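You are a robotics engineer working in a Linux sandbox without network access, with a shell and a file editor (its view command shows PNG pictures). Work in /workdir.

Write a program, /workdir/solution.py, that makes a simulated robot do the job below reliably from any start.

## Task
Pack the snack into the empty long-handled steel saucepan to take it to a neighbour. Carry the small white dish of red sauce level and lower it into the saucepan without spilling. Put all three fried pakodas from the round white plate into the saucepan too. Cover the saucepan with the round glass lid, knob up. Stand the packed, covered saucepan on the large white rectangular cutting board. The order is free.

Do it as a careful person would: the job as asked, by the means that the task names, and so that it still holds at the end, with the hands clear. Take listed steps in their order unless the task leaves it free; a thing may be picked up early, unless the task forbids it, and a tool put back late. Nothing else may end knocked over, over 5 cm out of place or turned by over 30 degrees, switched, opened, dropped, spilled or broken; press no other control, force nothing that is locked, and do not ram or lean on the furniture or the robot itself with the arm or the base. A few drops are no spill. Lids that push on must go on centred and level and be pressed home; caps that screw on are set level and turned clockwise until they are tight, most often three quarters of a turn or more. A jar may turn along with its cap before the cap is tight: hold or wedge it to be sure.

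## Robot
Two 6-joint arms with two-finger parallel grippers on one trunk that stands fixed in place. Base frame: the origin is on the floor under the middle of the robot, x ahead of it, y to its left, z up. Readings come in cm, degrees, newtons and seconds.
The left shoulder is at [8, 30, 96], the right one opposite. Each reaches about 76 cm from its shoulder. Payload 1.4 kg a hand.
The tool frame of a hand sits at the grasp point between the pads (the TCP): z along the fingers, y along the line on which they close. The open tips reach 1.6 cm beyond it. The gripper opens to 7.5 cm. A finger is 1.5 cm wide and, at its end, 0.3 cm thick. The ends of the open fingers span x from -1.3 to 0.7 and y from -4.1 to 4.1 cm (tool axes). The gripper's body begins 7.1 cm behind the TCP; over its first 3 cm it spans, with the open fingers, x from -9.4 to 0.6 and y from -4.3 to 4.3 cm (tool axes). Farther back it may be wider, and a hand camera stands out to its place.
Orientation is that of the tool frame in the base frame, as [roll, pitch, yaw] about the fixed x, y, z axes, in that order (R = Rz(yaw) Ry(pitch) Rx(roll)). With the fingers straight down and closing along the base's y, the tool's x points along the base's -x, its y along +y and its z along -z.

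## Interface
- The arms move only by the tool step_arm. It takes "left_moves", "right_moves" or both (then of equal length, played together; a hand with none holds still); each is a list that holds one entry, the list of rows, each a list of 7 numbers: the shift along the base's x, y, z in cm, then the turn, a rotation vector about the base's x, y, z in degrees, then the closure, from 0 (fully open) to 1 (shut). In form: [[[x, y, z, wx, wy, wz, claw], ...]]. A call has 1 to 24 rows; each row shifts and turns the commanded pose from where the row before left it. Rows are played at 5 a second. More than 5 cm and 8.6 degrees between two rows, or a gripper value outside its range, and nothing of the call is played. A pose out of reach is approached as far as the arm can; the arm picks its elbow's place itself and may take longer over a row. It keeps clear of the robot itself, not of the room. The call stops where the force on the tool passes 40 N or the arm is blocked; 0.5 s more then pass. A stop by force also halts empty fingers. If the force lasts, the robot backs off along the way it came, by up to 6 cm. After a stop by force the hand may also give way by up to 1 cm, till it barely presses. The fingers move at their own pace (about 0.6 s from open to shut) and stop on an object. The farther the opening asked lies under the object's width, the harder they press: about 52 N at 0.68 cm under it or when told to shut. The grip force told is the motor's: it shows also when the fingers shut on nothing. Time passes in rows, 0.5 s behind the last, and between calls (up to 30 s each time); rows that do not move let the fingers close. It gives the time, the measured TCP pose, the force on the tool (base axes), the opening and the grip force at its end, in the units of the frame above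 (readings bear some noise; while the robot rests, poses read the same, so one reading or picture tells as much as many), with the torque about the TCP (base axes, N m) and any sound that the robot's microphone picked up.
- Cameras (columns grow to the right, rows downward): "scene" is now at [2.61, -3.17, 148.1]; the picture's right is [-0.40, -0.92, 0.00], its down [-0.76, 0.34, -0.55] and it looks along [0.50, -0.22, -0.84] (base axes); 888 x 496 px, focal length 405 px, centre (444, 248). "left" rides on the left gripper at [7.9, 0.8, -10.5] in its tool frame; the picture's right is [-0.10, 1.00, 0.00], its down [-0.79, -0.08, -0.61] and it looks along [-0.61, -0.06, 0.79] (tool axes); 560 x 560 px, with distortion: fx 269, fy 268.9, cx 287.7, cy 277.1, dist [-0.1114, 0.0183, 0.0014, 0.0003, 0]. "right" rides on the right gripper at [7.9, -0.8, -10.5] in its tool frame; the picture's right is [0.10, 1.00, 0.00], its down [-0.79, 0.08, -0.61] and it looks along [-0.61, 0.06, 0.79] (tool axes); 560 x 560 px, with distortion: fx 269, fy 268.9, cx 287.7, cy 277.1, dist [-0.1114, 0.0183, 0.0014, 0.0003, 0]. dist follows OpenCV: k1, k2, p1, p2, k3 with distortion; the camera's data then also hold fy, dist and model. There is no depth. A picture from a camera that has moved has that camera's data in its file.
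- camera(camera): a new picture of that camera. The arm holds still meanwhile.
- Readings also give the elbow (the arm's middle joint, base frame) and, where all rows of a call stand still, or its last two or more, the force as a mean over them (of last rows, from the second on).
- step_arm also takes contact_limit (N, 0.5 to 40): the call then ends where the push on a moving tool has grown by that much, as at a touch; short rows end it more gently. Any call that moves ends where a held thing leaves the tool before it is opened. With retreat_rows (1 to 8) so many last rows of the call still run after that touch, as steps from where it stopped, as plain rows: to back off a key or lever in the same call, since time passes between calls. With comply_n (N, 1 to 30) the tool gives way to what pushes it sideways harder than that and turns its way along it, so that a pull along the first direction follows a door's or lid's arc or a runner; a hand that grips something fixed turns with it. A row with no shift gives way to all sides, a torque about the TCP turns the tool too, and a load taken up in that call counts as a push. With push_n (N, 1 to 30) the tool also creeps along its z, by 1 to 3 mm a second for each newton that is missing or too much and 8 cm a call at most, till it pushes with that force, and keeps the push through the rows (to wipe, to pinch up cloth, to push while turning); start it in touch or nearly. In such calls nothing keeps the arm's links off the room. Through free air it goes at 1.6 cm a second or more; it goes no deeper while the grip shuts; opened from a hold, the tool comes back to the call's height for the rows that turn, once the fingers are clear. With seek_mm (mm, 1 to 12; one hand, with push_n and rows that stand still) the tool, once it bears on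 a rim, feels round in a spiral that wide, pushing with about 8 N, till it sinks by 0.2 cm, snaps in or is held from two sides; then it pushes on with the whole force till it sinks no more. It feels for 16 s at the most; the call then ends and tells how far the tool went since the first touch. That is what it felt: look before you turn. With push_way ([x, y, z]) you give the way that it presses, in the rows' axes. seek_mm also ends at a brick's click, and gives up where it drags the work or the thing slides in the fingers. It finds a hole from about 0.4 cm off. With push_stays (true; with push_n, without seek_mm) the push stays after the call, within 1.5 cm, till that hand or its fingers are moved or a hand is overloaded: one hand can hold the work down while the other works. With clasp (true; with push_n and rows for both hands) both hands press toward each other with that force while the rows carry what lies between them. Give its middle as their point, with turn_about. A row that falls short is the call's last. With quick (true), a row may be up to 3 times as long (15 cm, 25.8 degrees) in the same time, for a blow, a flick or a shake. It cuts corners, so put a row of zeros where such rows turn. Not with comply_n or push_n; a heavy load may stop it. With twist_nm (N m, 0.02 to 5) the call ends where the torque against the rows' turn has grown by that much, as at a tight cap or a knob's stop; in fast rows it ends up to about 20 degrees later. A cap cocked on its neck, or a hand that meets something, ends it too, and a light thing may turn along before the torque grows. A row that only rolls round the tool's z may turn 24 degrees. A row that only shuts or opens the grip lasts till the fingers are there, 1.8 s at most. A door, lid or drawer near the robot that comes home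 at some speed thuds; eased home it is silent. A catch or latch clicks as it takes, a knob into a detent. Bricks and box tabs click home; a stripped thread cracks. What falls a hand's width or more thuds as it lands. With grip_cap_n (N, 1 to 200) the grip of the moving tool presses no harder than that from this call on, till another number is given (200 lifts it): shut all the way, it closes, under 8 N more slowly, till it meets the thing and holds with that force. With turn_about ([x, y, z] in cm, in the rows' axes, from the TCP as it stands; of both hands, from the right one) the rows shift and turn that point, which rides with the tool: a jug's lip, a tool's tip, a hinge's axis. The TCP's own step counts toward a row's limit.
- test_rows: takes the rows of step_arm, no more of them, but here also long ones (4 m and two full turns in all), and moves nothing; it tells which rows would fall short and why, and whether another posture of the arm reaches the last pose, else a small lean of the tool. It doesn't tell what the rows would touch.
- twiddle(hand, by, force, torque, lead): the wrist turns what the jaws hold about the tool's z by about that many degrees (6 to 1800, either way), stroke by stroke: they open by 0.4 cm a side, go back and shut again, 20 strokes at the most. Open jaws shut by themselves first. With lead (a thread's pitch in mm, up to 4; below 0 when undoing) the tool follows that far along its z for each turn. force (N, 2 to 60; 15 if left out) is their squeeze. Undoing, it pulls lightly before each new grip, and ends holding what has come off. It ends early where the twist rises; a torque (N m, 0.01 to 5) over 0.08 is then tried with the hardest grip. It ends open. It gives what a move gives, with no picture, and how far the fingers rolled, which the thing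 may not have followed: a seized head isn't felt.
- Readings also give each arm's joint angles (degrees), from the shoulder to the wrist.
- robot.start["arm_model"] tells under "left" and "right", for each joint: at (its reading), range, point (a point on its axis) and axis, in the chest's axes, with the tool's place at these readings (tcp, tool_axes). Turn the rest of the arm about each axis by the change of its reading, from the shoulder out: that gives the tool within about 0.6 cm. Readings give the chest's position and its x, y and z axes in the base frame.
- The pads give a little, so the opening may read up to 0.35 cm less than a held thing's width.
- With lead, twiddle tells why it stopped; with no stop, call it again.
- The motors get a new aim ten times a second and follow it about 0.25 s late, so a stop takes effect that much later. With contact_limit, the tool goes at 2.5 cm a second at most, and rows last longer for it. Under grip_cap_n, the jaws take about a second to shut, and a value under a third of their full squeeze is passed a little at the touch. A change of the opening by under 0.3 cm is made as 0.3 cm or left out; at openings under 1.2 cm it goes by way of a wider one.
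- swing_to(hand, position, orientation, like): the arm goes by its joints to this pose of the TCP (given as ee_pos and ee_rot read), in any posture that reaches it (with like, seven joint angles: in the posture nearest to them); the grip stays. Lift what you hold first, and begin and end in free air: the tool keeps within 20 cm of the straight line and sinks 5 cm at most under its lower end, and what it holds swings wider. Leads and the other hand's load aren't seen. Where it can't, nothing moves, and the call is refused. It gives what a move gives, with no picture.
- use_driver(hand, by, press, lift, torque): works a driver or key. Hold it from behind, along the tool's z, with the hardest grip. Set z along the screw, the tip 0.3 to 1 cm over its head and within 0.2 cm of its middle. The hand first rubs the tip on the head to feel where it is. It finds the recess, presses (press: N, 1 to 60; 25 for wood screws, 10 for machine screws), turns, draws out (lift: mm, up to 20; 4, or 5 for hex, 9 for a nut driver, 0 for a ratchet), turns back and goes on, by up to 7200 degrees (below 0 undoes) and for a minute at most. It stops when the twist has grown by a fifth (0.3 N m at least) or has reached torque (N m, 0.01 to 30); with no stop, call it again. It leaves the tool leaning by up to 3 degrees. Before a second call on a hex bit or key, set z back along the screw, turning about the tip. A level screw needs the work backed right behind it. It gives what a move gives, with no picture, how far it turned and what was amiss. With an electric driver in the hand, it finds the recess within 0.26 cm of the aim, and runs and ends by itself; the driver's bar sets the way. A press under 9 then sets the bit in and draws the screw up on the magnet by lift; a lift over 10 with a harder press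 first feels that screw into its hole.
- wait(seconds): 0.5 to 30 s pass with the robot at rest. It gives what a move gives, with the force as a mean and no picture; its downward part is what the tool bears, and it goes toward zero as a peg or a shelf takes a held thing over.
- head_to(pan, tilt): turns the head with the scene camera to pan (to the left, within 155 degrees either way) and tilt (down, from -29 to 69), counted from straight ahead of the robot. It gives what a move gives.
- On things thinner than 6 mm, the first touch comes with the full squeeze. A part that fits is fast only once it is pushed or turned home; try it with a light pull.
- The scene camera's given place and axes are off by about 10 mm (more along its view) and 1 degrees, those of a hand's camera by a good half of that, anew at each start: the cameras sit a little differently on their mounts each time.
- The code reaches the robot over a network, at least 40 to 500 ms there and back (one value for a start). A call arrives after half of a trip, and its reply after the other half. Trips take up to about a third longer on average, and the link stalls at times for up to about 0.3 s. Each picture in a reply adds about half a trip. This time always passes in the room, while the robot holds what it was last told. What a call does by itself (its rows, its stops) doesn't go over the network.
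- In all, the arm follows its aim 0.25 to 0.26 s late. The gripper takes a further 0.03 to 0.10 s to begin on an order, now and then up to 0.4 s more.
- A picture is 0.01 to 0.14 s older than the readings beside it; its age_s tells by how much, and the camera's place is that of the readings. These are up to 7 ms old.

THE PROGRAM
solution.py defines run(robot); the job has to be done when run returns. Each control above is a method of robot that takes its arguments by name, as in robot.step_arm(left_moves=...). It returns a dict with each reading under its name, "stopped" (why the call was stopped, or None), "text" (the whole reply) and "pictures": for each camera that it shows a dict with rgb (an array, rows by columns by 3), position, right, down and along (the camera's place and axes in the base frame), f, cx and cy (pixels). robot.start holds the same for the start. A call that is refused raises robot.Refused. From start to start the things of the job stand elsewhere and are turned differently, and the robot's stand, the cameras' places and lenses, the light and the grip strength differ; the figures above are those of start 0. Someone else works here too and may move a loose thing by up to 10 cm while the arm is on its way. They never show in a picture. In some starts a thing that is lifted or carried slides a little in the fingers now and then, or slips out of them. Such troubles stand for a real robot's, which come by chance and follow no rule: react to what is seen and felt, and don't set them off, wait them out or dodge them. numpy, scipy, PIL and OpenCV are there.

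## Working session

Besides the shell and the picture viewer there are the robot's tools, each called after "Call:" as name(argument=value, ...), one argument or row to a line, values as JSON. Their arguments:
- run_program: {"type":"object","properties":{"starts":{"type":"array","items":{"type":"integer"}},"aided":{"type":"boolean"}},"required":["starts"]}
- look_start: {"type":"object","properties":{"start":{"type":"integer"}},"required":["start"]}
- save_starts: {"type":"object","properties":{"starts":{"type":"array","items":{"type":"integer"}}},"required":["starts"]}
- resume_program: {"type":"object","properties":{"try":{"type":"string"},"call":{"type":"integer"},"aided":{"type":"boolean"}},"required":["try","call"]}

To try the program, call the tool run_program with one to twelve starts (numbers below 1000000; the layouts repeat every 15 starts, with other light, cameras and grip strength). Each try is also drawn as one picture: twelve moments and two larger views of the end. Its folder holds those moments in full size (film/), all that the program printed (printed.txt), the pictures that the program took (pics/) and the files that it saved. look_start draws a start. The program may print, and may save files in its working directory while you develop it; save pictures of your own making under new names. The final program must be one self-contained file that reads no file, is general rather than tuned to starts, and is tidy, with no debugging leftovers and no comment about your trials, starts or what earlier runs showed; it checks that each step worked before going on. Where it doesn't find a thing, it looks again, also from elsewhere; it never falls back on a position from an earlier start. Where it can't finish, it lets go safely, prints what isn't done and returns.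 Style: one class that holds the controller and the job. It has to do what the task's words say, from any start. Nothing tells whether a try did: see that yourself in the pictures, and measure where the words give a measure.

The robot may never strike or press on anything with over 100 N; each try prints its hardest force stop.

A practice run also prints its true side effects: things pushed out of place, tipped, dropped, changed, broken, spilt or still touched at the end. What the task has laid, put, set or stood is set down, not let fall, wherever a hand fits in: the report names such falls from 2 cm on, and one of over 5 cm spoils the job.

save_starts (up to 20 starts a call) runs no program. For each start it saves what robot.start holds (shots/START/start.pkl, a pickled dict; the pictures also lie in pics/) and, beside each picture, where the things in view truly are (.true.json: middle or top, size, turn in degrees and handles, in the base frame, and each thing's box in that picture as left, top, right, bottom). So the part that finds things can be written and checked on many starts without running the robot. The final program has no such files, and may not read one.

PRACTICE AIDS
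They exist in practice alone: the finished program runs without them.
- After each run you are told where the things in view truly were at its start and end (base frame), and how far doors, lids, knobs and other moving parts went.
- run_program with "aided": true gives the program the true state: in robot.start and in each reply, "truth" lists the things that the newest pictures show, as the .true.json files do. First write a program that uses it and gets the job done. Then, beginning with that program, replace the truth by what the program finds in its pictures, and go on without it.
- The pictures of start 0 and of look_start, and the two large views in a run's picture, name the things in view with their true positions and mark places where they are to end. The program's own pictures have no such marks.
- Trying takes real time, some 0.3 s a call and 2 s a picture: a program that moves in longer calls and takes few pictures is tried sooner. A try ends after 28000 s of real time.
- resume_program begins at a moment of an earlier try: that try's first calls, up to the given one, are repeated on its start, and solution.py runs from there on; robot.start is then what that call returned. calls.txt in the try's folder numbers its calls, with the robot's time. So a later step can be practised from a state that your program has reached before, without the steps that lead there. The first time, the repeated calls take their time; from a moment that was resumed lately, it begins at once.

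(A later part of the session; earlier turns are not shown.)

```bash
cd /workdir/dev; cat p1c_pics.py p2_core.py | head -400
```

```text
# ---------------------------------------------------------------------------- pictures

def read_picture(picture):
    """A picture with its camera's data, and images in which the sauce and the batter stand out bright."""
    rgb = cv2.GaussianBlur(picture["rgb"].astype(np.float32), (0, 0), 0.8)
    grey = rgb.mean(axis=2)
    white = np.percentile(grey, 98)
    cast = np.median(rgb[(grey > 0.7 * white) & (grey <= 0.95 * white)], axis=0)
    red, green, blue = np.moveaxis(rgb * cast.mean() / cast, 2, 0)
    sauce = 150 * np.maximum(red - green - np.maximum(green - blue, 0), 0) / (red + 40)
    batter = (np.minimum(red, green) - blue - np.maximum(red - 1.25 * green, 0)) / (green + 40)
    return SimpleNamespace(rgb=picture["rgb"], grey=grey, white=white, hidden=np.zeros(grey.shape, bool),
                           coloured={"dish": sauce, "pakoda": batter},
                           position=np.array(picture["position"], float),
                           axes=nearest_rotation([picture[k] for k in ("right", "down", "along")]),
                           focal=np.array([picture["f"], picture.get("fy", picture["f"])], float),
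                           centre=np.array([picture["cx"], picture["cy"]], float),
                           lens=np.array(picture.get("dist", np.zeros(5)), float))


def to_pixels(view, points):
    """Pixels of points given in the camera's own axes."""
    depth = np.maximum(points[..., 2], 1e-2)
    x, y = points[..., 0] / depth, points[..., 1] / depth
    k1, k2, p1, p2, k3 = view.lens
    r2 = np.minimum(x * x + y * y, 4.0)
    gain = 1 + r2 * (k1 + r2 * (k2 + r2 * k3))
    return view.centre + view.focal * np.stack([x * gain + 2 * p1 * x * y + p2 * (r2 + 2 * x * x),
                                                y * gain + 2 * p2 * x * y + p1 * (r2 + 2 * y * y)], -1)


def project(view, points):
    return to_pixels(view, (points - view.position) @ view.axes.T)


def visible(view, pixels):
    size = np.array(view.grey.shape[::-1])
    index = np.clip(pixels, 0, size - 1).round().astype(int)
    inside = ((pixels > 2) & (pixels < size - 3)).all(axis=-1)
    return inside & ~view.hidden[index[..., 1], index[..., 0]]


def sample(image, pixels):
    return map_coordinates(image, [pixels[..., 1], pixels[..., 0]], order=1, mode="nearest")


def plan_view(view, name, middle, half, cell):
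    """A thing's image as seen from straight above, on the level plane through a point."""
    count = next_fast_len(int(2 * half / cell))
    steps = (np.arange(count) - count / 2) * cell
    points = middle + np.stack(np.meshgrid(steps, steps, [0.0], indexing="ij"), -1)[:, :, 0]
    pixels = project(view, points)
    image = cv2.remap(view.coloured.get(name, view.grey), np.clip(pixels, -9, 2000).astype(np.float32), None,
                      cv2.INTER_LINEAR, borderMode=cv2.BORDER_REPLICATE)
    return SimpleNamespace(points=points, image=image, cell=cell, seen=visible(view, pixels))


def silhouette(name, eye, yaw=0.0):
    """The anticlockwise outline of a thing seen from a point, both relative to the middle of its rim.
    For the dish it is the outline of the sauce, as far as the rim leaves that in view."""
    if name == "board":
        sides = heading(yaw + np.repeat(np.arange(4), 18) * np.pi / 2)
        out, along = np.repeat(np.tile([BOARD_SIZE, BOARD_SIZE[::-1]], (2, 1)), 18, axis=0).T[..., None] / 2
        points = sides * out + np.cross(UP, sides) * (along - 2) * np.tile(np.linspace(-1, 1, 18), 4)[:, None]
        return points - RIMS[name][1] * UP * (((eye - points) * sides).sum(axis=1) > 0)[:, None]
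    if name == "dish":
        points = circle(SAUCE_RADIUS) - SAUCE_DEPTH * UP
        points = points + (eye - points) * SAUCE_DEPTH / (max(eye[2], 0.5) + SAUCE_DEPTH)
        return points * np.minimum(1, DISH_INSIDE / flat(points))[:, None]
    return circle(RIMS[name][0])


def outline_responses(plan, outlines):
    """For each outline, how well the edges of a plan view run along it when it lies at each cell."""
    down, across = np.gradient(cv2.GaussianBlur(plan.image, (0, 0), 0.25 / plan.cell), plan.cell)
    spectrum = fft2((down + 1j * across) ** 2 * plan.seen / (down ** 2 + across ** 2 + 20 ** 2))
    responses = []
    for outline in outlines:
        normals = -np.exp(2j * bearing(np.roll(outline, -1, axis=0) - np.roll(outline, 1, axis=0)))
        kernel = np.zeros(spectrum.shape, np.complex64)
        np.add.at(kernel, tuple(np.round(outline[:, :2] / plan.cell).astype(int).T), normals / len(outline))
        responses.append(ifft2(spectrum * fft2(kernel).conj()).real)
    return np.array(responses)


def peaks(response, spacing, least):
    """The cells of a response's local maxima, the highest first."""
    cells = np.argwhere((response == maximum_filter(response, spacing)) & (response > least))
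    return [tuple(cell) for cell in cells[np.argsort(-response[tuple(cells.T)])]]


def find_edges(view, name, pixels, units, span):
    """For each point of an outline: its outward normal, as long as its unit, the offset of the
    nearby edge from bright to dark along it, whether that edge is clear, and whether the place
    is in view. Before something white, steel may be the darker side."""
    tangent = np.roll(pixels, -1, axis=0) - np.roll(pixels, 1, axis=0)
    normal = np.stack([-tangent[:, 1], tangent[:, 0]], 1) * (units / (flat(tangent) + 1e-9))[:, None]
    offsets = np.arange(-span, span + 0.01, 0.5)
    line = pixels[:, None] + offsets[:, None] * normal[:, None]
    image = view.coloured.get(name, view.grey)
    step = sample(image, line - 0.75 * normal[:, None]) - sample(image, line + 0.75 * normal[:, None])
    if name in ("pan", "lid"):
        beyond = np.min([sample(image, line + out * normal[:, None]) for out in (1.5, 4, 7)], axis=0)
        step = np.where(beyond > 0.62 * view.white, np.abs(step), step)
    best = (step * (1 - 0.3 * (offsets / span) ** 2)).argmax(axis=1)
    inner = np.clip(best, 1, len(offsets) - 2)
    before, at, after = (step[np.arange(len(pixels)), inner + k] for k in (-1, 0, 1))
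    offset = offsets[inner] + 0.25 * np.clip((before - after) / (before - 2 * at + after - 1e-9), -2, 2)
    in_view = visible(view, line).all(axis=1)
    return normal, offset, in_view & (at > 5) & (best == inner), in_view


def fit_outline(view, name, outline, guess, mean, cov, free, spans):
    """Fit the free values of a state with a Gaussian prior, so that outline(state), a closed row
    of points in camera axes, lies on the picture's edges. Offsets count in pixels or, close to
    the camera, in larger units."""
    state = guess.copy()
    for span in spans:
        points = outline(state)
        pixels, units = to_pixels(view, points), np.clip(20 / length(points), 1, 2.5)
        normal, offset, clear, in_view = find_edges(view, name, pixels, units, span)
        slopes = np.zeros((len(pixels), len(state)))
        for k in free:
            nudged = state.copy()
            nudged[k] += 1e-4
            slopes[:, k] = ((to_pixels(view, outline(nudged)) - pixels) * normal).sum(axis=1) / units ** 2 / 1e-4
        rest, prior = offset, np.linalg.inv(cov)
        for scale in (span / 2, span / 3, span / 4, span / 5):
            weight = clear / (1 + (rest / scale) ** 2) ** 2 / max(1.0, span / 3) ** 2
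            information = prior + slopes.T @ (weight[:, None] * slopes)
            step = np.linalg.solve(information, slopes.T @ (weight * offset) + prior @ (mean - state))
            rest = offset - slopes @ step
        state = state + step
    on_edge = clear & (np.abs(rest) < 1.2)
    return SimpleNamespace(state=state, cov=np.linalg.inv(information), support=on_edge.mean(),
                           match=on_edge.sum() / max(in_view.sum(), 1))


def looks_like(view, name, rim):
    """Whether what lies inside a rim at this place looks like the thing of that name."""
    def inside(image, *shares, rise=0.0):
        pixels = project(view, rim + rise * UP + np.vstack([circle(RIMS[name][0] * share, 36) for share in shares]))
        pixels = pixels[visible(view, pixels)]
        return sample(image, pixels) if len(pixels) > 10 else np.array([np.nan])

    if name == "dish":
        return np.percentile(inside(view.coloured[name], 0.2, 0.4, 0.6), 70) > 35
    if name == "lid":
        return np.median(inside(view.grey, 0.05, 0.1, rise=KNOB_OVER_RIM)) < 0.45 * view.white
    low, middle = np.percentile(inside(view.grey, 0.45, 0.6, 0.75, 0.82), [20, 50]) / view.white
    if name == "pan":
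        return low < 0.7 and middle > 0.2 and np.percentile(inside(view.coloured["pakoda"], 0.3, 0.6, 0.8), 70) < 2 * BATTER
    return low > 0.6


def handle_scores(view, rim):
    """For each whole degree round the saucepan, how clearly a pair of edges runs outward there."""
    angles, radii = degrees(0, 359, 1), np.linspace(11.5, HANDLE_END - 1.5, 24)[:, None, None]
    offsets = np.arange(0.4, 1.9, 0.25)[:, None, None, None]
    edges = []
    for side in (-1, 1):
        aside = offsets * heading(angles + side * np.pi / 2)
        pixels = project(view, rim - HANDLE_DROP * UP + radii * heading(angles) + aside)
        grey, seen = sample(view.grey, pixels), visible(view, pixels)
        step = (grey[2:] - grey[:-2]) * (seen[2:] & seen[:-2])
        step = np.abs(np.median(step.reshape(-1, 3, 8, 360), axis=2)).max(axis=0)
        edges.append(step / (step + 15))
    return gaussian_filter1d(np.minimum(*edges).mean(axis=0), 1.5, mode="wrap")


def find_pakodas(view, middle, radius):
    """The middles of the pakodas that lie within a radius of a point, at that point's height."""
    plan = plan_view(view, "pakoda", middle, radius + 4, 0.15)
    batter = ((plan.image > BATTER) & plan.seen).astype(np.uint8)
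    batter = cv2.morphologyEx(batter, cv2.MORPH_CLOSE, cv2.getStructuringElement(cv2.MORPH_ELLIPSE, (5, 5)))
    thickness = plan.cell * cv2.GaussianBlur(cv2.distanceTransform(batter, cv2.DIST_L2, 5), (0, 0), 1.5)
    cores = []
    for cell in peaks(thickness, int(1.6 / plan.cell), 0.75):
        if all(flat(plan.points[cell] - other) > 2.3 for other in cores):
            cores.append(plan.points[cell])
    if not cores:
        return []
    points, colours = plan.points[batter > 0], plan.image[batter > 0]
    distances = flat(points - np.array(cores)[:, None])
    blobs = (distances == distances.min(axis=0)) & (distances < 2.3)
    found = [points[blob].mean(axis=0) for blob in blobs if colours[blob].mean() > 1.5 * BATTER]
    return [place for place in found if flat(place - middle) < radius]


def gripper_outline(view):
    """The dark gripper against a bright background: its mask and its contour."""
    large = cv2.resize(view.rgb.max(axis=2).astype(np.float32), None, fx=4, fy=4, interpolation=cv2.INTER_CUBIC)
    dark = cv2.morphologyEx((large < 100).astype(np.uint8), cv2.MORPH_OPEN, np.ones((7, 7)))
    labels = cv2.connectedComponents(dark)[1]
    body = (labels == labels[int(0.9 * len(labels)), labels.shape[1] // 2]).astype(np.uint8)
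    contour = max(cv2.findContours(body, cv2.RETR_EXTERNAL, cv2.CHAIN_APPROX_NONE)[0], key=len)
    return body[2::4, 2::4], contour[:, 0] / 4 - 0.375


def fit_mount(view, side, gap, position, axes):
    """The hand camera's true place and axes in the tool frame, from the corners of the fingers."""
    corners = (FINGER_CORNERS + np.outer(FINGER_SIDES, [0, gap / 2, 0])) * [1, side, 1]
    ways = np.array([[0, -1], [0, -1], [1, 0], [-1, 0], [-0.7, -0.7]]) * [side, 1]
    contour = gripper_outline(view)[1]

    def expected(x):
        return to_pixels(view, (corners - position - x[:3] @ axes) @ (turn(x[3:]) @ axes).T)

    x = np.zeros(6)
    for windows in ([45, 45, 70, 70, 0], [12, 12, 20, 20, 14]):
        found, weight = expected(x), np.zeros((5, 1))
        for k, window in enumerate(windows):
            near = contour[flat(contour - found[k]) < window]
            if len(near):
                reach = near @ ways[k]
                found[k], weight[k] = near[reach > reach.max() - 0.6].mean(axis=0), 2 if k < 2 else 1
        fit = least_squares(lambda x: np.r_[(weight * (expected(x) - found)).ravel(),
                                            x / [0.35, 0.35, 0.8, 0.007, 0.007, 0.007]], x, loss="soft_l1")
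        x = fit.x
    good = weight.all() and np.sort(np.abs(fit.fun[:10]))[-3] < 1.5
    return SimpleNamespace(position=position + x[:3] @ axes, axes=turn(x[3:]) @ axes, good=good)


class SnackPacker:
    """The controller of both arms and the job that they do."""

    def __init__(self, robot):
        self.robot = robot
        self.reading = robot.start
        chest = np.array(robot.start["chest position"], float)
        self.arm = {hand: read_arm(robot.start["arm_model"][hand], chest) for hand in HANDS}
        self.claw = dict.fromkeys(HANDS, 0.0)
        self.mount = {}
        self.base = dict.fromkeys(RIMS, 0.0)
        self.handle = 0.0
        self.loose, self.packed = [], []
        self.held = self.head = None
        self.way_out = dict.fromkeys(HANDS, ())
        self.state = np.zeros(STATE_SIZE)
        self.state[STATE["counter"]] = COUNTER_HEIGHT
        self.cov = np.eye(STATE_SIZE)
        self.forget("scene", [0.8, 0.8, 1.5, DEG, DEG, DEG])
        self.forget("counter", 0.5)
        for name in RIMS:
            self.forget(name, 30.0)
        for hand in HANDS:
            arm = self.arm[hand]
            working = inverse(arm, arm.points[1] + [46, 0, 0], leaning(0, 25 * DEG), arm.at)[0]
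            shift = forward(arm, working)[2][:3] / 0.5
            self.cov[np.ix_(STATE[hand], STATE[hand])] = np.linalg.inv(np.eye(6) / (3.5 * DEG) ** 2 + shift.T @ shift)

    # ------------------------------------------------------------------------ estimates

    def forget(self, name, spread):
        """Make a part of the state as uncertain as given, and independent of the rest."""
        index = STATE[name]
        self.cov[index, :] = self.cov[:, index] = 0
        self.cov[index, index] = np.square(spread)

    def known(self, name):
        return bool(self.cov[STATE[name][0], STATE[name][0]] < 10 ** 2)

    @property
    def counter(self):
        return self.state[STATE["counter"]][0]

    def rim(self, name, state=None):
        """The middle of a thing's rim."""
        state = self.state if state is None else state
        return np.r_[state[STATE[name][:2]], state[STATE["counter"]] + self.base[name] + RIMS[name][1]]

    @property
    def pan_floor(self):
        return self.counter + self.base["pan"] + PAN_FLOOR

    def place_of(self, name):
        """The middle of a thing's rim, or of the pakoda whose turn it is."""
        return self.loose[0] if name == "pakoda" else self.rim(name)

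    def board_axes(self):
        """The directions of the board's depth, away from the robot, and of its width."""
        yaw = self.state[STATE["board"]][2]
        return heading(yaw), heading(yaw + np.pi / 2)

    def on_board(self, points):
        """How far points lie inside the board's edges."""
        return (BOARD_SIZE / 2 - np.abs((points - self.rim("board")) @ np.array(self.board_axes()).T)).min(axis=-1)

    def in_pan(self, point):
        return bool(flat(point - self.rim("pan")) < PAN_INSIDE - 1)

    def support(self, name, place):
        """The height over the counter of what bears a thing at a place."""
        if name == "lid" and flat(place - self.rim("pan")) < 3:
            return self.base["pan"] + LID_ON_PAN
        if name in ("dish", "pakoda") and self.in_pan(place):
            return self.base["pan"] + PAN_FLOOR
        if name in ("dish", "pakoda") and flat(place - self.rim("plate")) < RIMS["plate"][0]:
            return self.base["plate"] + PLATE_FLOOR
        return RIMS["board"][1] if name != "board" and self.known("board") and self.on_board(place) > 0 else 0.0

    def pakoda_level(self, place):
        """The middle of a pakoda that lies at a place."""
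        return at_height(place, self.counter + self.support("pakoda", place) + PAKODA_MIDDLE)

    def note_move(self, name, was, place, angle=0.0):
        """Bring the estimates up to date with the move of a thing and of what lies in it or on it."""
        def borne(point):
            return name in ("pan", "plate") and flat(point - was) < RIMS[name][0] - 1

        def along(point):
            return carried(point, np.eye(3), was, place, angle)[0]

        if name == "pakoda":
            self.loose.pop(0)
            (self.packed if self.in_pan(place) else self.loose).append(self.pakoda_level(place))
            return
        self.state[STATE[name][:2]] = place[:2]
        self.base[name] = self.support(name, place)
        for other in ("dish", "lid"):
            if borne(self.rim(other)) and self.base[other] > 0:
                self.note_move(other, self.rim(other), along(self.rim(other)))
                self.forget(other, 0.6)
        for places in (self.loose, self.packed):
            places[:] = [self.pakoda_level(along(point)) if borne(point) else point for point in places]
        if name == "pan":
            self.handle = wrap(self.handle + angle)

    def joints(self, hand):
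        return np.array(self.reading[hand + "_joint angles"])[JOINTS] * DEG

    def read_pose(self, hand):
        return (np.array(self.reading[hand + "_ee_pos"], float),
                Rotation.from_euler("xyz", self.reading[hand + "_ee_rot"], degrees=True).as_matrix())

    def exact_joints(self, hand):
        """The joint readings, refined by the finer reading of the tool's pose."""
        return inverse(self.arm[hand], *self.read_pose(hand), self.joints(hand))[0]

    def pose(self, hand):
        """The tool's true pose as far as it is known."""
        return forward(self.arm[hand], self.exact_joints(hand) + self.state[STATE[hand]])[:2]

    def in_reach(self, points):
        """Whether points lie in the arms' reach and not among the things behind the board's middle."""
        behind = ((points - self.rim("board")) @ self.board_axes()[0] > 2) & (self.on_board(points) < -1)
        near = np.min([flat(points - arm.points[1]) for arm in self.arm.values()], axis=0) < 78
        return near & ~(behind & self.known("board"))

    def gap(self, hand):
        return self.reading[hand + "_finger_gap"]

    # ------------------------------------------------------------------------ seeing

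    def picture(self, camera):
        view = read_picture(self.robot.camera(camera=camera)["pictures"][camera])
        view.camera, view.given = camera, (view.position, view.axes)
        if camera in self.mount:
            view.joints = self.exact_joints(camera)
            view.hidden = self.gripper_mask(camera)
        if camera in self.mount or camera == "scene":
            self.forget("play", PLAY)
            self.state[STATE["play"]] = 0
            view.position, view.axes = self.camera_pose(view, self.state)
        hidden = np.zeros(view.grey.shape, np.uint8)
        for shape in self.own_shapes(camera):
            points = (shape - view.position) @ view.axes.T
            if points[:, 2].max() > 0.5:
                pixels = np.clip(to_pixels(view, points[points[:, 2] > 0.5]), -3000, 3000).astype(np.int32)
                cv2.fillConvexPoly(hidden, cv2.convexHull(pixels), 1)
        view.hidden = view.hidden | (cv2.dilate(hidden, np.ones((7, 7))) > 0)
        return view

    def own_shapes(self, camera):
        """Clouds of points round what the robot itself puts in a camera's way."""
        shapes = [placed(self.held.points, *self.pose(self.held.hand))] if self.held else []
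        ball = np.vstack([circle(1, 8) @ np.roll(np.eye(3), k, axis=0) for k in range(3)])
        for hand in self.mount if camera == "scene" else ():
            tcp, tool, _, joints = forward(self.arm[hand], self.exact_joints(hand) + self.state[STATE[hand]])
            body, lens = tcp + tool @ [-3, 0, -8], tcp + tool @ self.mount[hand].position
            links = [(joints[1], joints[2], 6), (joints[2], joints[3], 5), (joints[3], body, 5),
                     (body, tcp + tool @ [-1, 0, -2], 4), (tcp - 12 * tool[:, 2], lens, 1.8)]
            shapes += [np.vstack([start + radius * ball, end + radius * ball]) for start, end, radius in links]
        return shapes

    def camera_pose(self, view, state):
        error = state[STATE[view.camera]]
        if view.camera == "scene":
            position, axes = view.given
            return position + error[:3] @ axes, turn(error[3:]) @ axes
        tcp, tool = forward(self.arm[view.camera], view.joints + error)[:2]
        play, mount = state[STATE["play"]], self.mount[view.camera]
        tool = turn(play[3:]) @ tool
        return tcp + play[:3] + tool @ mount.position, mount.axes @ tool.T

    def gripper_mask(self, hand):
        """The pixels that the hand's own gripper hides at its present opening."""
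        masks = self.mount[hand].masks
        nearest = min(masks, key=lambda gap: abs(gap - self.gap(hand)))
        width = 5 + 2 * int(12 * abs(nearest - self.gap(hand)))
```

```bash
cd /workdir/dev; cat p1c_pics.py p2_core.py | tail -n +401; cat p3_move.py
```

```text
        return cv2.dilate(masks[nearest], np.ones((5, width))) > 0

    def calibrate_mount(self, hand):
        """Fit the hand camera's mount to a picture of the open fingers; tell whether it fits well."""
        view = self.picture(hand)
        tcp, tool = self.read_pose(hand)
        position, axes = view.given
        mount = fit_mount(view, SIDE[hand], self.gap(hand), (position - tcp) @ tool, axes @ tool)
        mount.masks = {self.gap(hand): gripper_outline(view)[0]}
        mount.view = view
        view.hidden = cv2.dilate(mount.masks[self.gap(hand)], np.ones((15, 15))) > 0
        self.mount[hand] = mount
        return mount.good

    def candidates(self, view, name, near, within):
        """Values of a thing's state at which its outline shows in a picture, the best first."""
        middle, cell = at_height(near, self.rim(name)[2]), 0.5 if name == "board" else 0.25
        if name == "board":
            shapes = [(silhouette(name, np.zeros(3), yaw), [yaw]) for yaw in degrees(-85, 90, 5)]
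        else:
            middle -= SAUCE_DEPTH * UP * (name == "dish")
            radius = SAUCE_RADIUS - 0.2 if name == "dish" else RIMS[name][0]
            shapes = [(circle(radius * scale, 144), []) for scale in (0.92, 0.96, 1.0, 1.04, 1.08)]
        plan = plan_view(view, name, middle, within + flat(shapes[-1][0]).max() + 2, cell)
        responses = outline_responses(plan, [outline for outline, _ in shapes])
        response = responses.max(axis=0) * (flat(plan.points - middle) < within) * (self.in_reach(plan.points) | (name == "board"))
        return [np.r_[plan.points[cell][:2], shapes[responses[:, cell[0], cell[1]].argmax()][1]]
                for cell in peaks(response, int(2 / plan.cell), 0.08)[:40] if looks_like(view, name, plan.points[cell])]

    def outline(self, view, name, state):
        """A thing's outline in a camera's axes, if the state is as given."""
        position, axes = self.camera_pose(view, state)
        eye = position - self.rim(name, state)
        return (silhouette(name, eye, *state[STATE[name][2:]]) - eye) @ axes.T

    def fit_thing(self, view, name, guess, mean, cov, spans=None):
        spans = spans or ((6, 4, 3, 2) if view.camera == "scene" else (12, 8, 5, 3, 3))
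        free = np.r_[STATE[view.camera], STATE["counter"], STATE[name], STATE["play"][:6 * (view.camera in HANDS)]]
        return fit_outline(view, name, lambda state: self.outline(view, name, state), guess, mean, cov, free, spans)

    def fit_in_place(self, view, name, guess=None, spans=None):
        """Fit a thing's outline, taking it to be where it was."""
        index, cov = STATE[name][:2], self.cov.copy()
        cov[index, index] += 0.1 ** 2
        return self.fit_thing(view, name, self.state if guess is None else guess, self.state, cov, spans)

    def search(self, view, name, near, within):
        """The best fit of a thing's outline anywhere near a place in a picture, or None."""
        index = STATE[name]
        loose = self.cov.copy()
        loose[index, :] = loose[:, index] = 0
        loose[index, index] = 100.0

        def fit_from(place):
            guess = self.state.copy()
            guess[index] = place
            return self.fit_thing(view, name, guess, guess, loose)

        def good(fit):
            position, axes = self.camera_pose(view, fit.state)
            fitted = SimpleNamespace(**{**vars(view), "position": position, "axes": axes})
            return fit.support > 0.4 and fit.match > 0.58 and looks_like(fitted, name, self.rim(name, fit.state))

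        fits = [fit_from(place) for place in self.candidates(view, name, near, within)[:4]]
        best = max(fits, key=lambda fit: fit.support, default=None)
        if best and best.match < 0.8:
            fits += [fit_from(best.state[index] + np.pad(nudge[:2], (0, len(index) - 2))) for nudge in circle(0.8, 5)]
        return max(filter(good, fits), key=lambda fit: fit.support, default=None)

    def sight(self, view, name, near=None, within=13.0):
        """Find a thing in a picture and update all estimates with it. At the place where the
        thing was, a part of its outline will do; elsewhere most of it has to show.

        Gives the middle of its rim as it lies relative to that camera, or None if it isn't seen.
        """
        index, was = STATE[name], self.rim(name)
        fit, moved = self.fit_in_place(view, name), False
        if not self.known(name) or fit.match < 0.8 or fit.support < 0.5:
            other = self.search(view, name, was if near is None else near, within)
            if other and not (self.known(name) and other.support < fit.support + 0.1 and fit.match > 0.6):
                jump = other.state[index] - self.state[index]
                spread = (other.cov + self.cov)[np.ix_(index, index)]
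                moved = flat(jump) > 3 or jump @ np.linalg.solve(spread, jump) > 3.5 * len(index)
                fit = other if moved else self.fit_in_place(view, name, other.state, (3, 3))
            elif not self.known(name) or fit.support < 0.11 or fit.match < max(0.45, 0.9 - 1.5 * fit.support):
                return None
            elif fit.support < 0.33 or fit.match < 0.55:
                return was
        self.state, self.cov = fit.state, fit.cov
        if moved:
            self.note_move(name, was, self.rim(name))
        view.position, view.axes = self.camera_pose(view, self.state)
        return self.as_felt(view, self.rim(name))

    def as_felt(self, view, point):
        """Where to send the tool for a point seen in a picture: the hand's play is taken out."""
        if view.camera == "scene":
            return point
        state = self.state.copy()
        state[STATE["play"]] = 0
        position, axes = self.camera_pose(view, state)
        return position + (view.axes @ (point - view.position)) @ axes

    def in_view(self, view, eyes, axes, points):
        """Which points a camera shows from one pose or from many, with the saucepan's wall in the way."""
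        rays = points - eyes[..., None, :]
        seen = visible(view, to_pixels(view, rays @ np.swapaxes(axes, -1, -2)))
        pan = self.rim("pan")
        to_rim = np.clip((points[:, 2] + 0.5 - pan[2]) / np.minimum(rays[..., 2], -0.1), 0, 1)[..., None]
        inside = [flat(points - share * to_rim * rays - pan) < 8.4 for share in np.linspace(0, 1, 5)]
        return seen & (np.all(inside, axis=0) | ~np.any(inside, axis=0))

    def see_pakodas(self, view, known, middle, radius):
        """The pakodas that a picture shows round a point, and those known ones that it can't show."""
        found = [self.as_felt(view, place) for place in find_pakodas(view, middle, radius)]
        return found + [place for place in known if all(flat(place - other) > 2.5 for other in found) and
                        (flat(place - middle) > radius or
                         not self.in_view(view, view.position, view.axes, place + circle(1.3, 6)).all())]

    def find(self, view, name):
        """Where a picture shows a thing, at or near the place where it was; None if it doesn't."""
        if name != "pakoda":
            return self.sight(view, name)
        was = self.loose[0]
        found = self.see_pakodas(view, [], was, 3.0)
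        if not found:
            return None
        self.loose[0] = min(found, key=lambda place: flat(place - was))
        return self.loose[0]

    def sight_all(self, view, first):
        """Find one thing in a picture, then refine the estimates with the others that it shows
        well; gives the place of the first."""
        place = self.find(view, first)
        for name in [name for name in RIMS if name != first]:
            eye = view.position - self.rim(name)
            outline = self.rim(name) + silhouette(name, eye, *self.state[STATE[name][2:]])
            if length(eye) < min(45, 2 * eye[2]) and self.in_view(view, view.position, view.axes, outline).mean() > 0.75:
                fit = self.fit_in_place(view, name)
                if fit.match > 0.8 and fit.support > 0.5:
                    self.state, self.cov = fit.state, fit.cov
        return place
    # ------------------------------------------------------------------------ planning

    def obstacles(self, *left_out):
        """All that the hands must keep clear of, but for the named parts."""
        def pakodas(places):
            return [upright(place, PAKODA_RADIUS, place[2] + PAKODA_MIDDLE) for place in places]

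        pan, plate, lid, board = (self.rim(name) for name in ("pan", "plate", "lid", "board"))
        deep, wide = self.board_axes()
        things = {
            "counter": [upright(np.zeros(3), 300, self.counter)],
            "robot": [upright(np.array([0, -28, 0]), 12, 150, end=np.array([0, 28, 0]))],
            "clutter": [upright(board + 40 * deep - 90 * wide, 30, self.counter + 8.5, end=board + 40 * deep + 90 * wide)],
            "board": [upright(board - 15 * wide + part * deep, 5, board[2], end=board + 15 * wide + part * deep)
                      for part in (-8.2, 0, 8.2)],
            "plate": [upright(plate, RIMS["plate"][0], plate[2], hollow=8.0)],
            "dish": [upright(self.rim("dish"), RIMS["dish"][0], self.rim("dish")[2])],
            "lid": [upright(lid, RIMS["lid"][0], lid[2] + 1), upright(lid, 6, lid[2] + 2.4)],
            "knob": [upright(lid, 2, lid[2] + KNOB_OVER_RIM + 0.7)],
            "pan": [upright(pan, RIMS["pan"][0], pan[2], hollow=PAN_INSIDE)],
            "handle": [upright(pan + 10.5 * heading(self.handle), 1.4, pan[2], end=pan + HANDLE_END * heading(self.handle))],
            "floors": [upright(plate, 8.0, self.counter + PLATE_FLOOR - 0.5), upright(pan, 8.0, self.pan_floor - 0.5)],
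            "pakoda": pakodas(self.loose[:1]), "others": pakodas(self.loose[1:]), "packed": pakodas(self.packed)}
        return [thing for name, parts in things.items() if name not in left_out for thing in parts]

    def parts(self, name):
        """The obstacles that go along when a thing is carried."""
        if name == "pan":
            return ("pan", "handle", "packed") + ("dish",) * self.in_pan(self.rim("dish"))
        return ("lid", "knob") if name == "lid" else (name,)

    def spare(self, hand, positions, rots):
        return reach_to_spare(self.arm[hand], self.state[STATE[hand]], positions, rots)

    def rate(self, hand, keys, liking, body, obstacles, wanted, least=0.0, overreach=-1.3):
        """Scores of many paths through key poses: the liking for each, less what it lacks in reach
        and in wanted clearance. One that is out of reach, too tight or not among the better ones
        scores -inf."""
        positions = np.stack([np.broadcast_to(position, (len(liking), 3)) for position, _ in keys], 1)
        rots = np.stack([np.broadcast_to(rot, (len(liking), 3, 3)) for _, rot in keys], 1)

        def strain(spare):
            return np.where(spare > overreach, 1.5 * np.maximum(0.8 - spare, 0) ** 2, np.inf)

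        scores = liking - strain(self.spare(hand, positions, rots).min(axis=1))
        for count, steps in ((5000, 1), (400, 5)):
            best = np.argsort(-scores)[:min(count, np.isfinite(scores).sum())]
            scores = np.full(len(liking), -np.inf)
            for first in range(0, len(best), 100):
                part = best[first:first + 100]
                poses = between(positions[part], rots[part], steps)
                room = clearance(placed(body, *poses), obstacles)
                lack = np.maximum(wanted - room, 0) ** 2
                score = liking[part] - 4 * lack.mean(axis=1) - 4 * lack.max(axis=1)
                score -= strain(self.spare(hand, *poses).min(axis=1))
                scores[part] = np.where(room.min(axis=1) > least, score, -np.inf)
        return scores

    def body(self, hand, gap, spacing=2.0):
        points = hand_points(gap, self.mount[hand], spacing)
        return np.vstack([points, self.held.points]) if self.held else points

    def radial(self, hand, point):
        return bearing(point - self.arm[hand].points[0])

    def distance(self, hand, point):
        return flat(point - self.arm[hand].points[1])

    # ------------------------------------------------------------------------ moving

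    def play(self, rows, **options):
        """Play each hand's rows together; tell why they were stopped, if they were."""
        count = max(len(part) for part in rows.values())
        rows = {hand: [[*map(float, row), self.claw[hand]] for row in list(part) + [np.zeros(6)] * (count - len(part))]
                for hand, part in rows.items()}
        for first in range(0, count, 24):
            moves = {hand + "_moves": [part[first:first + 24]] for hand, part in rows.items()}
            self.reading = self.robot.step_arm(**moves, **options)
            if self.held:
                self.follow_hold(rows.get(self.held.hand, [])[first:first + 24])
            if self.reading["stopped"]:
                break
        return self.reading["stopped"]

    def follow_hold(self, rows):
        """Keep track of the pose commanded to the loaded hand, and notice if the load is gone."""
        held, stopped = self.held, self.reading["stopped"] or ""
        for row in np.array(rows):
            held.aim = held.aim[0] + row[:3], turn(row[3:6] * DEG) @ held.aim[1]
        if stopped:
            held.aim = self.read_pose(held.hand)
        if self.gap(held.hand) < GRIPS[held.name].widths[0] or "left the tool" in stopped:
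            self.note_release()
            raise Setback(f"the {held.name} slipped out of the fingers")

    def note_release(self):
        """What was held now lies below where the hand had it."""
        held, self.held = self.held, None
        tcp, tool = self.pose(held.hand)
        place = tcp + tool @ held.middle
        angle = turn_between(held.grasp.rots[0], tool)[2]
        self.note_move(held.name, held.grasp.middle, place, angle)
        if held.name != "pakoda":
            self.forget(held.name, 0.6)

    def as_read(self, hand, position, rot):
        """The pose that the arm reads when the tool truly is at a pose."""
        arm, offsets = self.arm[hand], self.state[STATE[hand]]
        seed = np.array([arm.axes[0, 2] * self.radial(hand, position), 0.4, 1.2, 0.8, np.pi / 2, 0.0])
        joints, miss = inverse(SimpleNamespace(**{**vars(arm), "at": arm.at - offsets}), position, rot, seed)
        if miss > 1.5:
            raise Setback(f"the {hand} hand can't reach {np.round(position).tolist()}")
        return forward(arm, joints)[:2]

    def rows_through(self, hand, keys, pace):
        """Rows that take the tool straight from pose to pose, easing off at each."""
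        poses = [self.read_pose(hand)] + [self.as_read(hand, *key) for key in keys]
        return [row for start, end in zip(poses, poses[1:]) for row in straight_rows(start, end, pace)] + [np.zeros(6)]

    def move(self, hand, position, rot, pace=1.5, within=0.3):
        """Move the tool straight to a pose and correct what the soft joints leave over.
        Gives the distance by which it stays short."""
        for _ in range(4):
            stopped = self.play({hand: self.rows_through(hand, [(position, rot)], pace)})
            tcp, tool = self.pose(hand)
            if stopped or max(length(position - tcp), 0.2 * length(turn_between(tool, rot)) / DEG) < within:
                break
        return length(position - tcp)

    def withdraw(self, hand):
        """Leave a narrow place by the way on which the hand came in."""
        keys, self.way_out[hand] = self.way_out[hand], ()
        if keys:
            self.play({hand: self.rows_through(hand, keys, 1.2)})

    def travel(self, hand, position, rot):
        """Take the tool to a pose through free air: up and back, across, then out and down."""
        self.withdraw(hand)
        here, now = self.pose(hand)
        level = bool(self.held) and self.held.name != "pakoda"
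        rises, backs = [0, 2.5, 5, 8, 11, 14], [0, 3, 7]
        up, back, end_up, end_back, flip = grid(rises, backs, rises, backs, [0] if level else [0, 1])
        first = here + np.outer(up, UP) - np.outer(back, heading(self.radial(hand, here)))
        last = position + np.outer(end_up, UP) - np.outer(end_back, heading(self.radial(hand, position)))
        halfway = turn(turn_between(now, rot) / 2) @ now @ turns("ZYZ", flip * np.pi, 0, 0)
        middle = (first + last) / 2
        bulge = np.maximum(np.minimum(self.distance(hand, first), self.distance(hand, last)) - 3 - self.distance(hand, middle), 0)
        middle += bulge[:, None] * heading(self.radial(hand, middle))
        keys = [(here, now), (first, now), (middle, halfway), (last, rot), (position, rot)]
        way = length(first - here) + length(last - first) + length(position - last)
        body = self.body(hand, max(self.gap(hand), 7.5 * (1 - self.claw[hand])))
        obstacles = self.obstacles(*self.parts(self.held.name) if self.held else ())
        ends = np.array([here, position]), np.array([now, rot])
        least = min(*clearance(placed(body, *ends), obstacles), 0.2) - 0.3
        liking = -0.04 * way - 3 * flip - 0.1 * (up + end_up) * level - 0.1 * (np.sign(up + back) + np.sign(end_up + end_back))
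        scores = self.rate(hand, keys, liking, body, obstacles, 2.5, least, overreach=min(*self.spare(hand, *ends), -1) - 0.3)
        best = scores.argmax()
        if np.isinf(scores[best]):
            raise Setback(f"the {hand} hand has no free way")
        keys = [(first[best], now)] + [(middle[best], halfway[best])] * bool(flip[best] or bulge[best])
        keys += [(last[best], rot), (position, rot)]
        stopped = self.play({hand: self.rows_through(hand, keys, GRIPS[self.held.name].pace if self.held else 4.0)})
        if stopped:
            raise Setback(f"the {hand} hand was stopped on its way: {stopped}")

    def move_both(self, poses):
        return self.play({hand: self.rows_through(hand, [pose], 4.0) for hand, pose in poses.items()})

    def set_gap(self, hand, gap, force=200):
        """Open or close the jaws to a width, pressing no harder than a force."""
        self.claw[hand] = float(np.clip(1 - gap / 7.5, 0, 1))
        self.play({hand: [np.zeros(6)] * 3}, grip_cap_n=force)

    def park_pose(self, hand):
        side = SIDE[hand]
        return np.array([20.0, side * 54.0, self.counter + 19]), leaning(side * 55 * DEG, 30 * DEG)

    def park(self, *hands):
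        for hand in hands:
            if length(self.pose(hand)[0] - self.park_pose(hand)[0]) > 5:
                self.travel(hand, *self.park_pose(hand))
```

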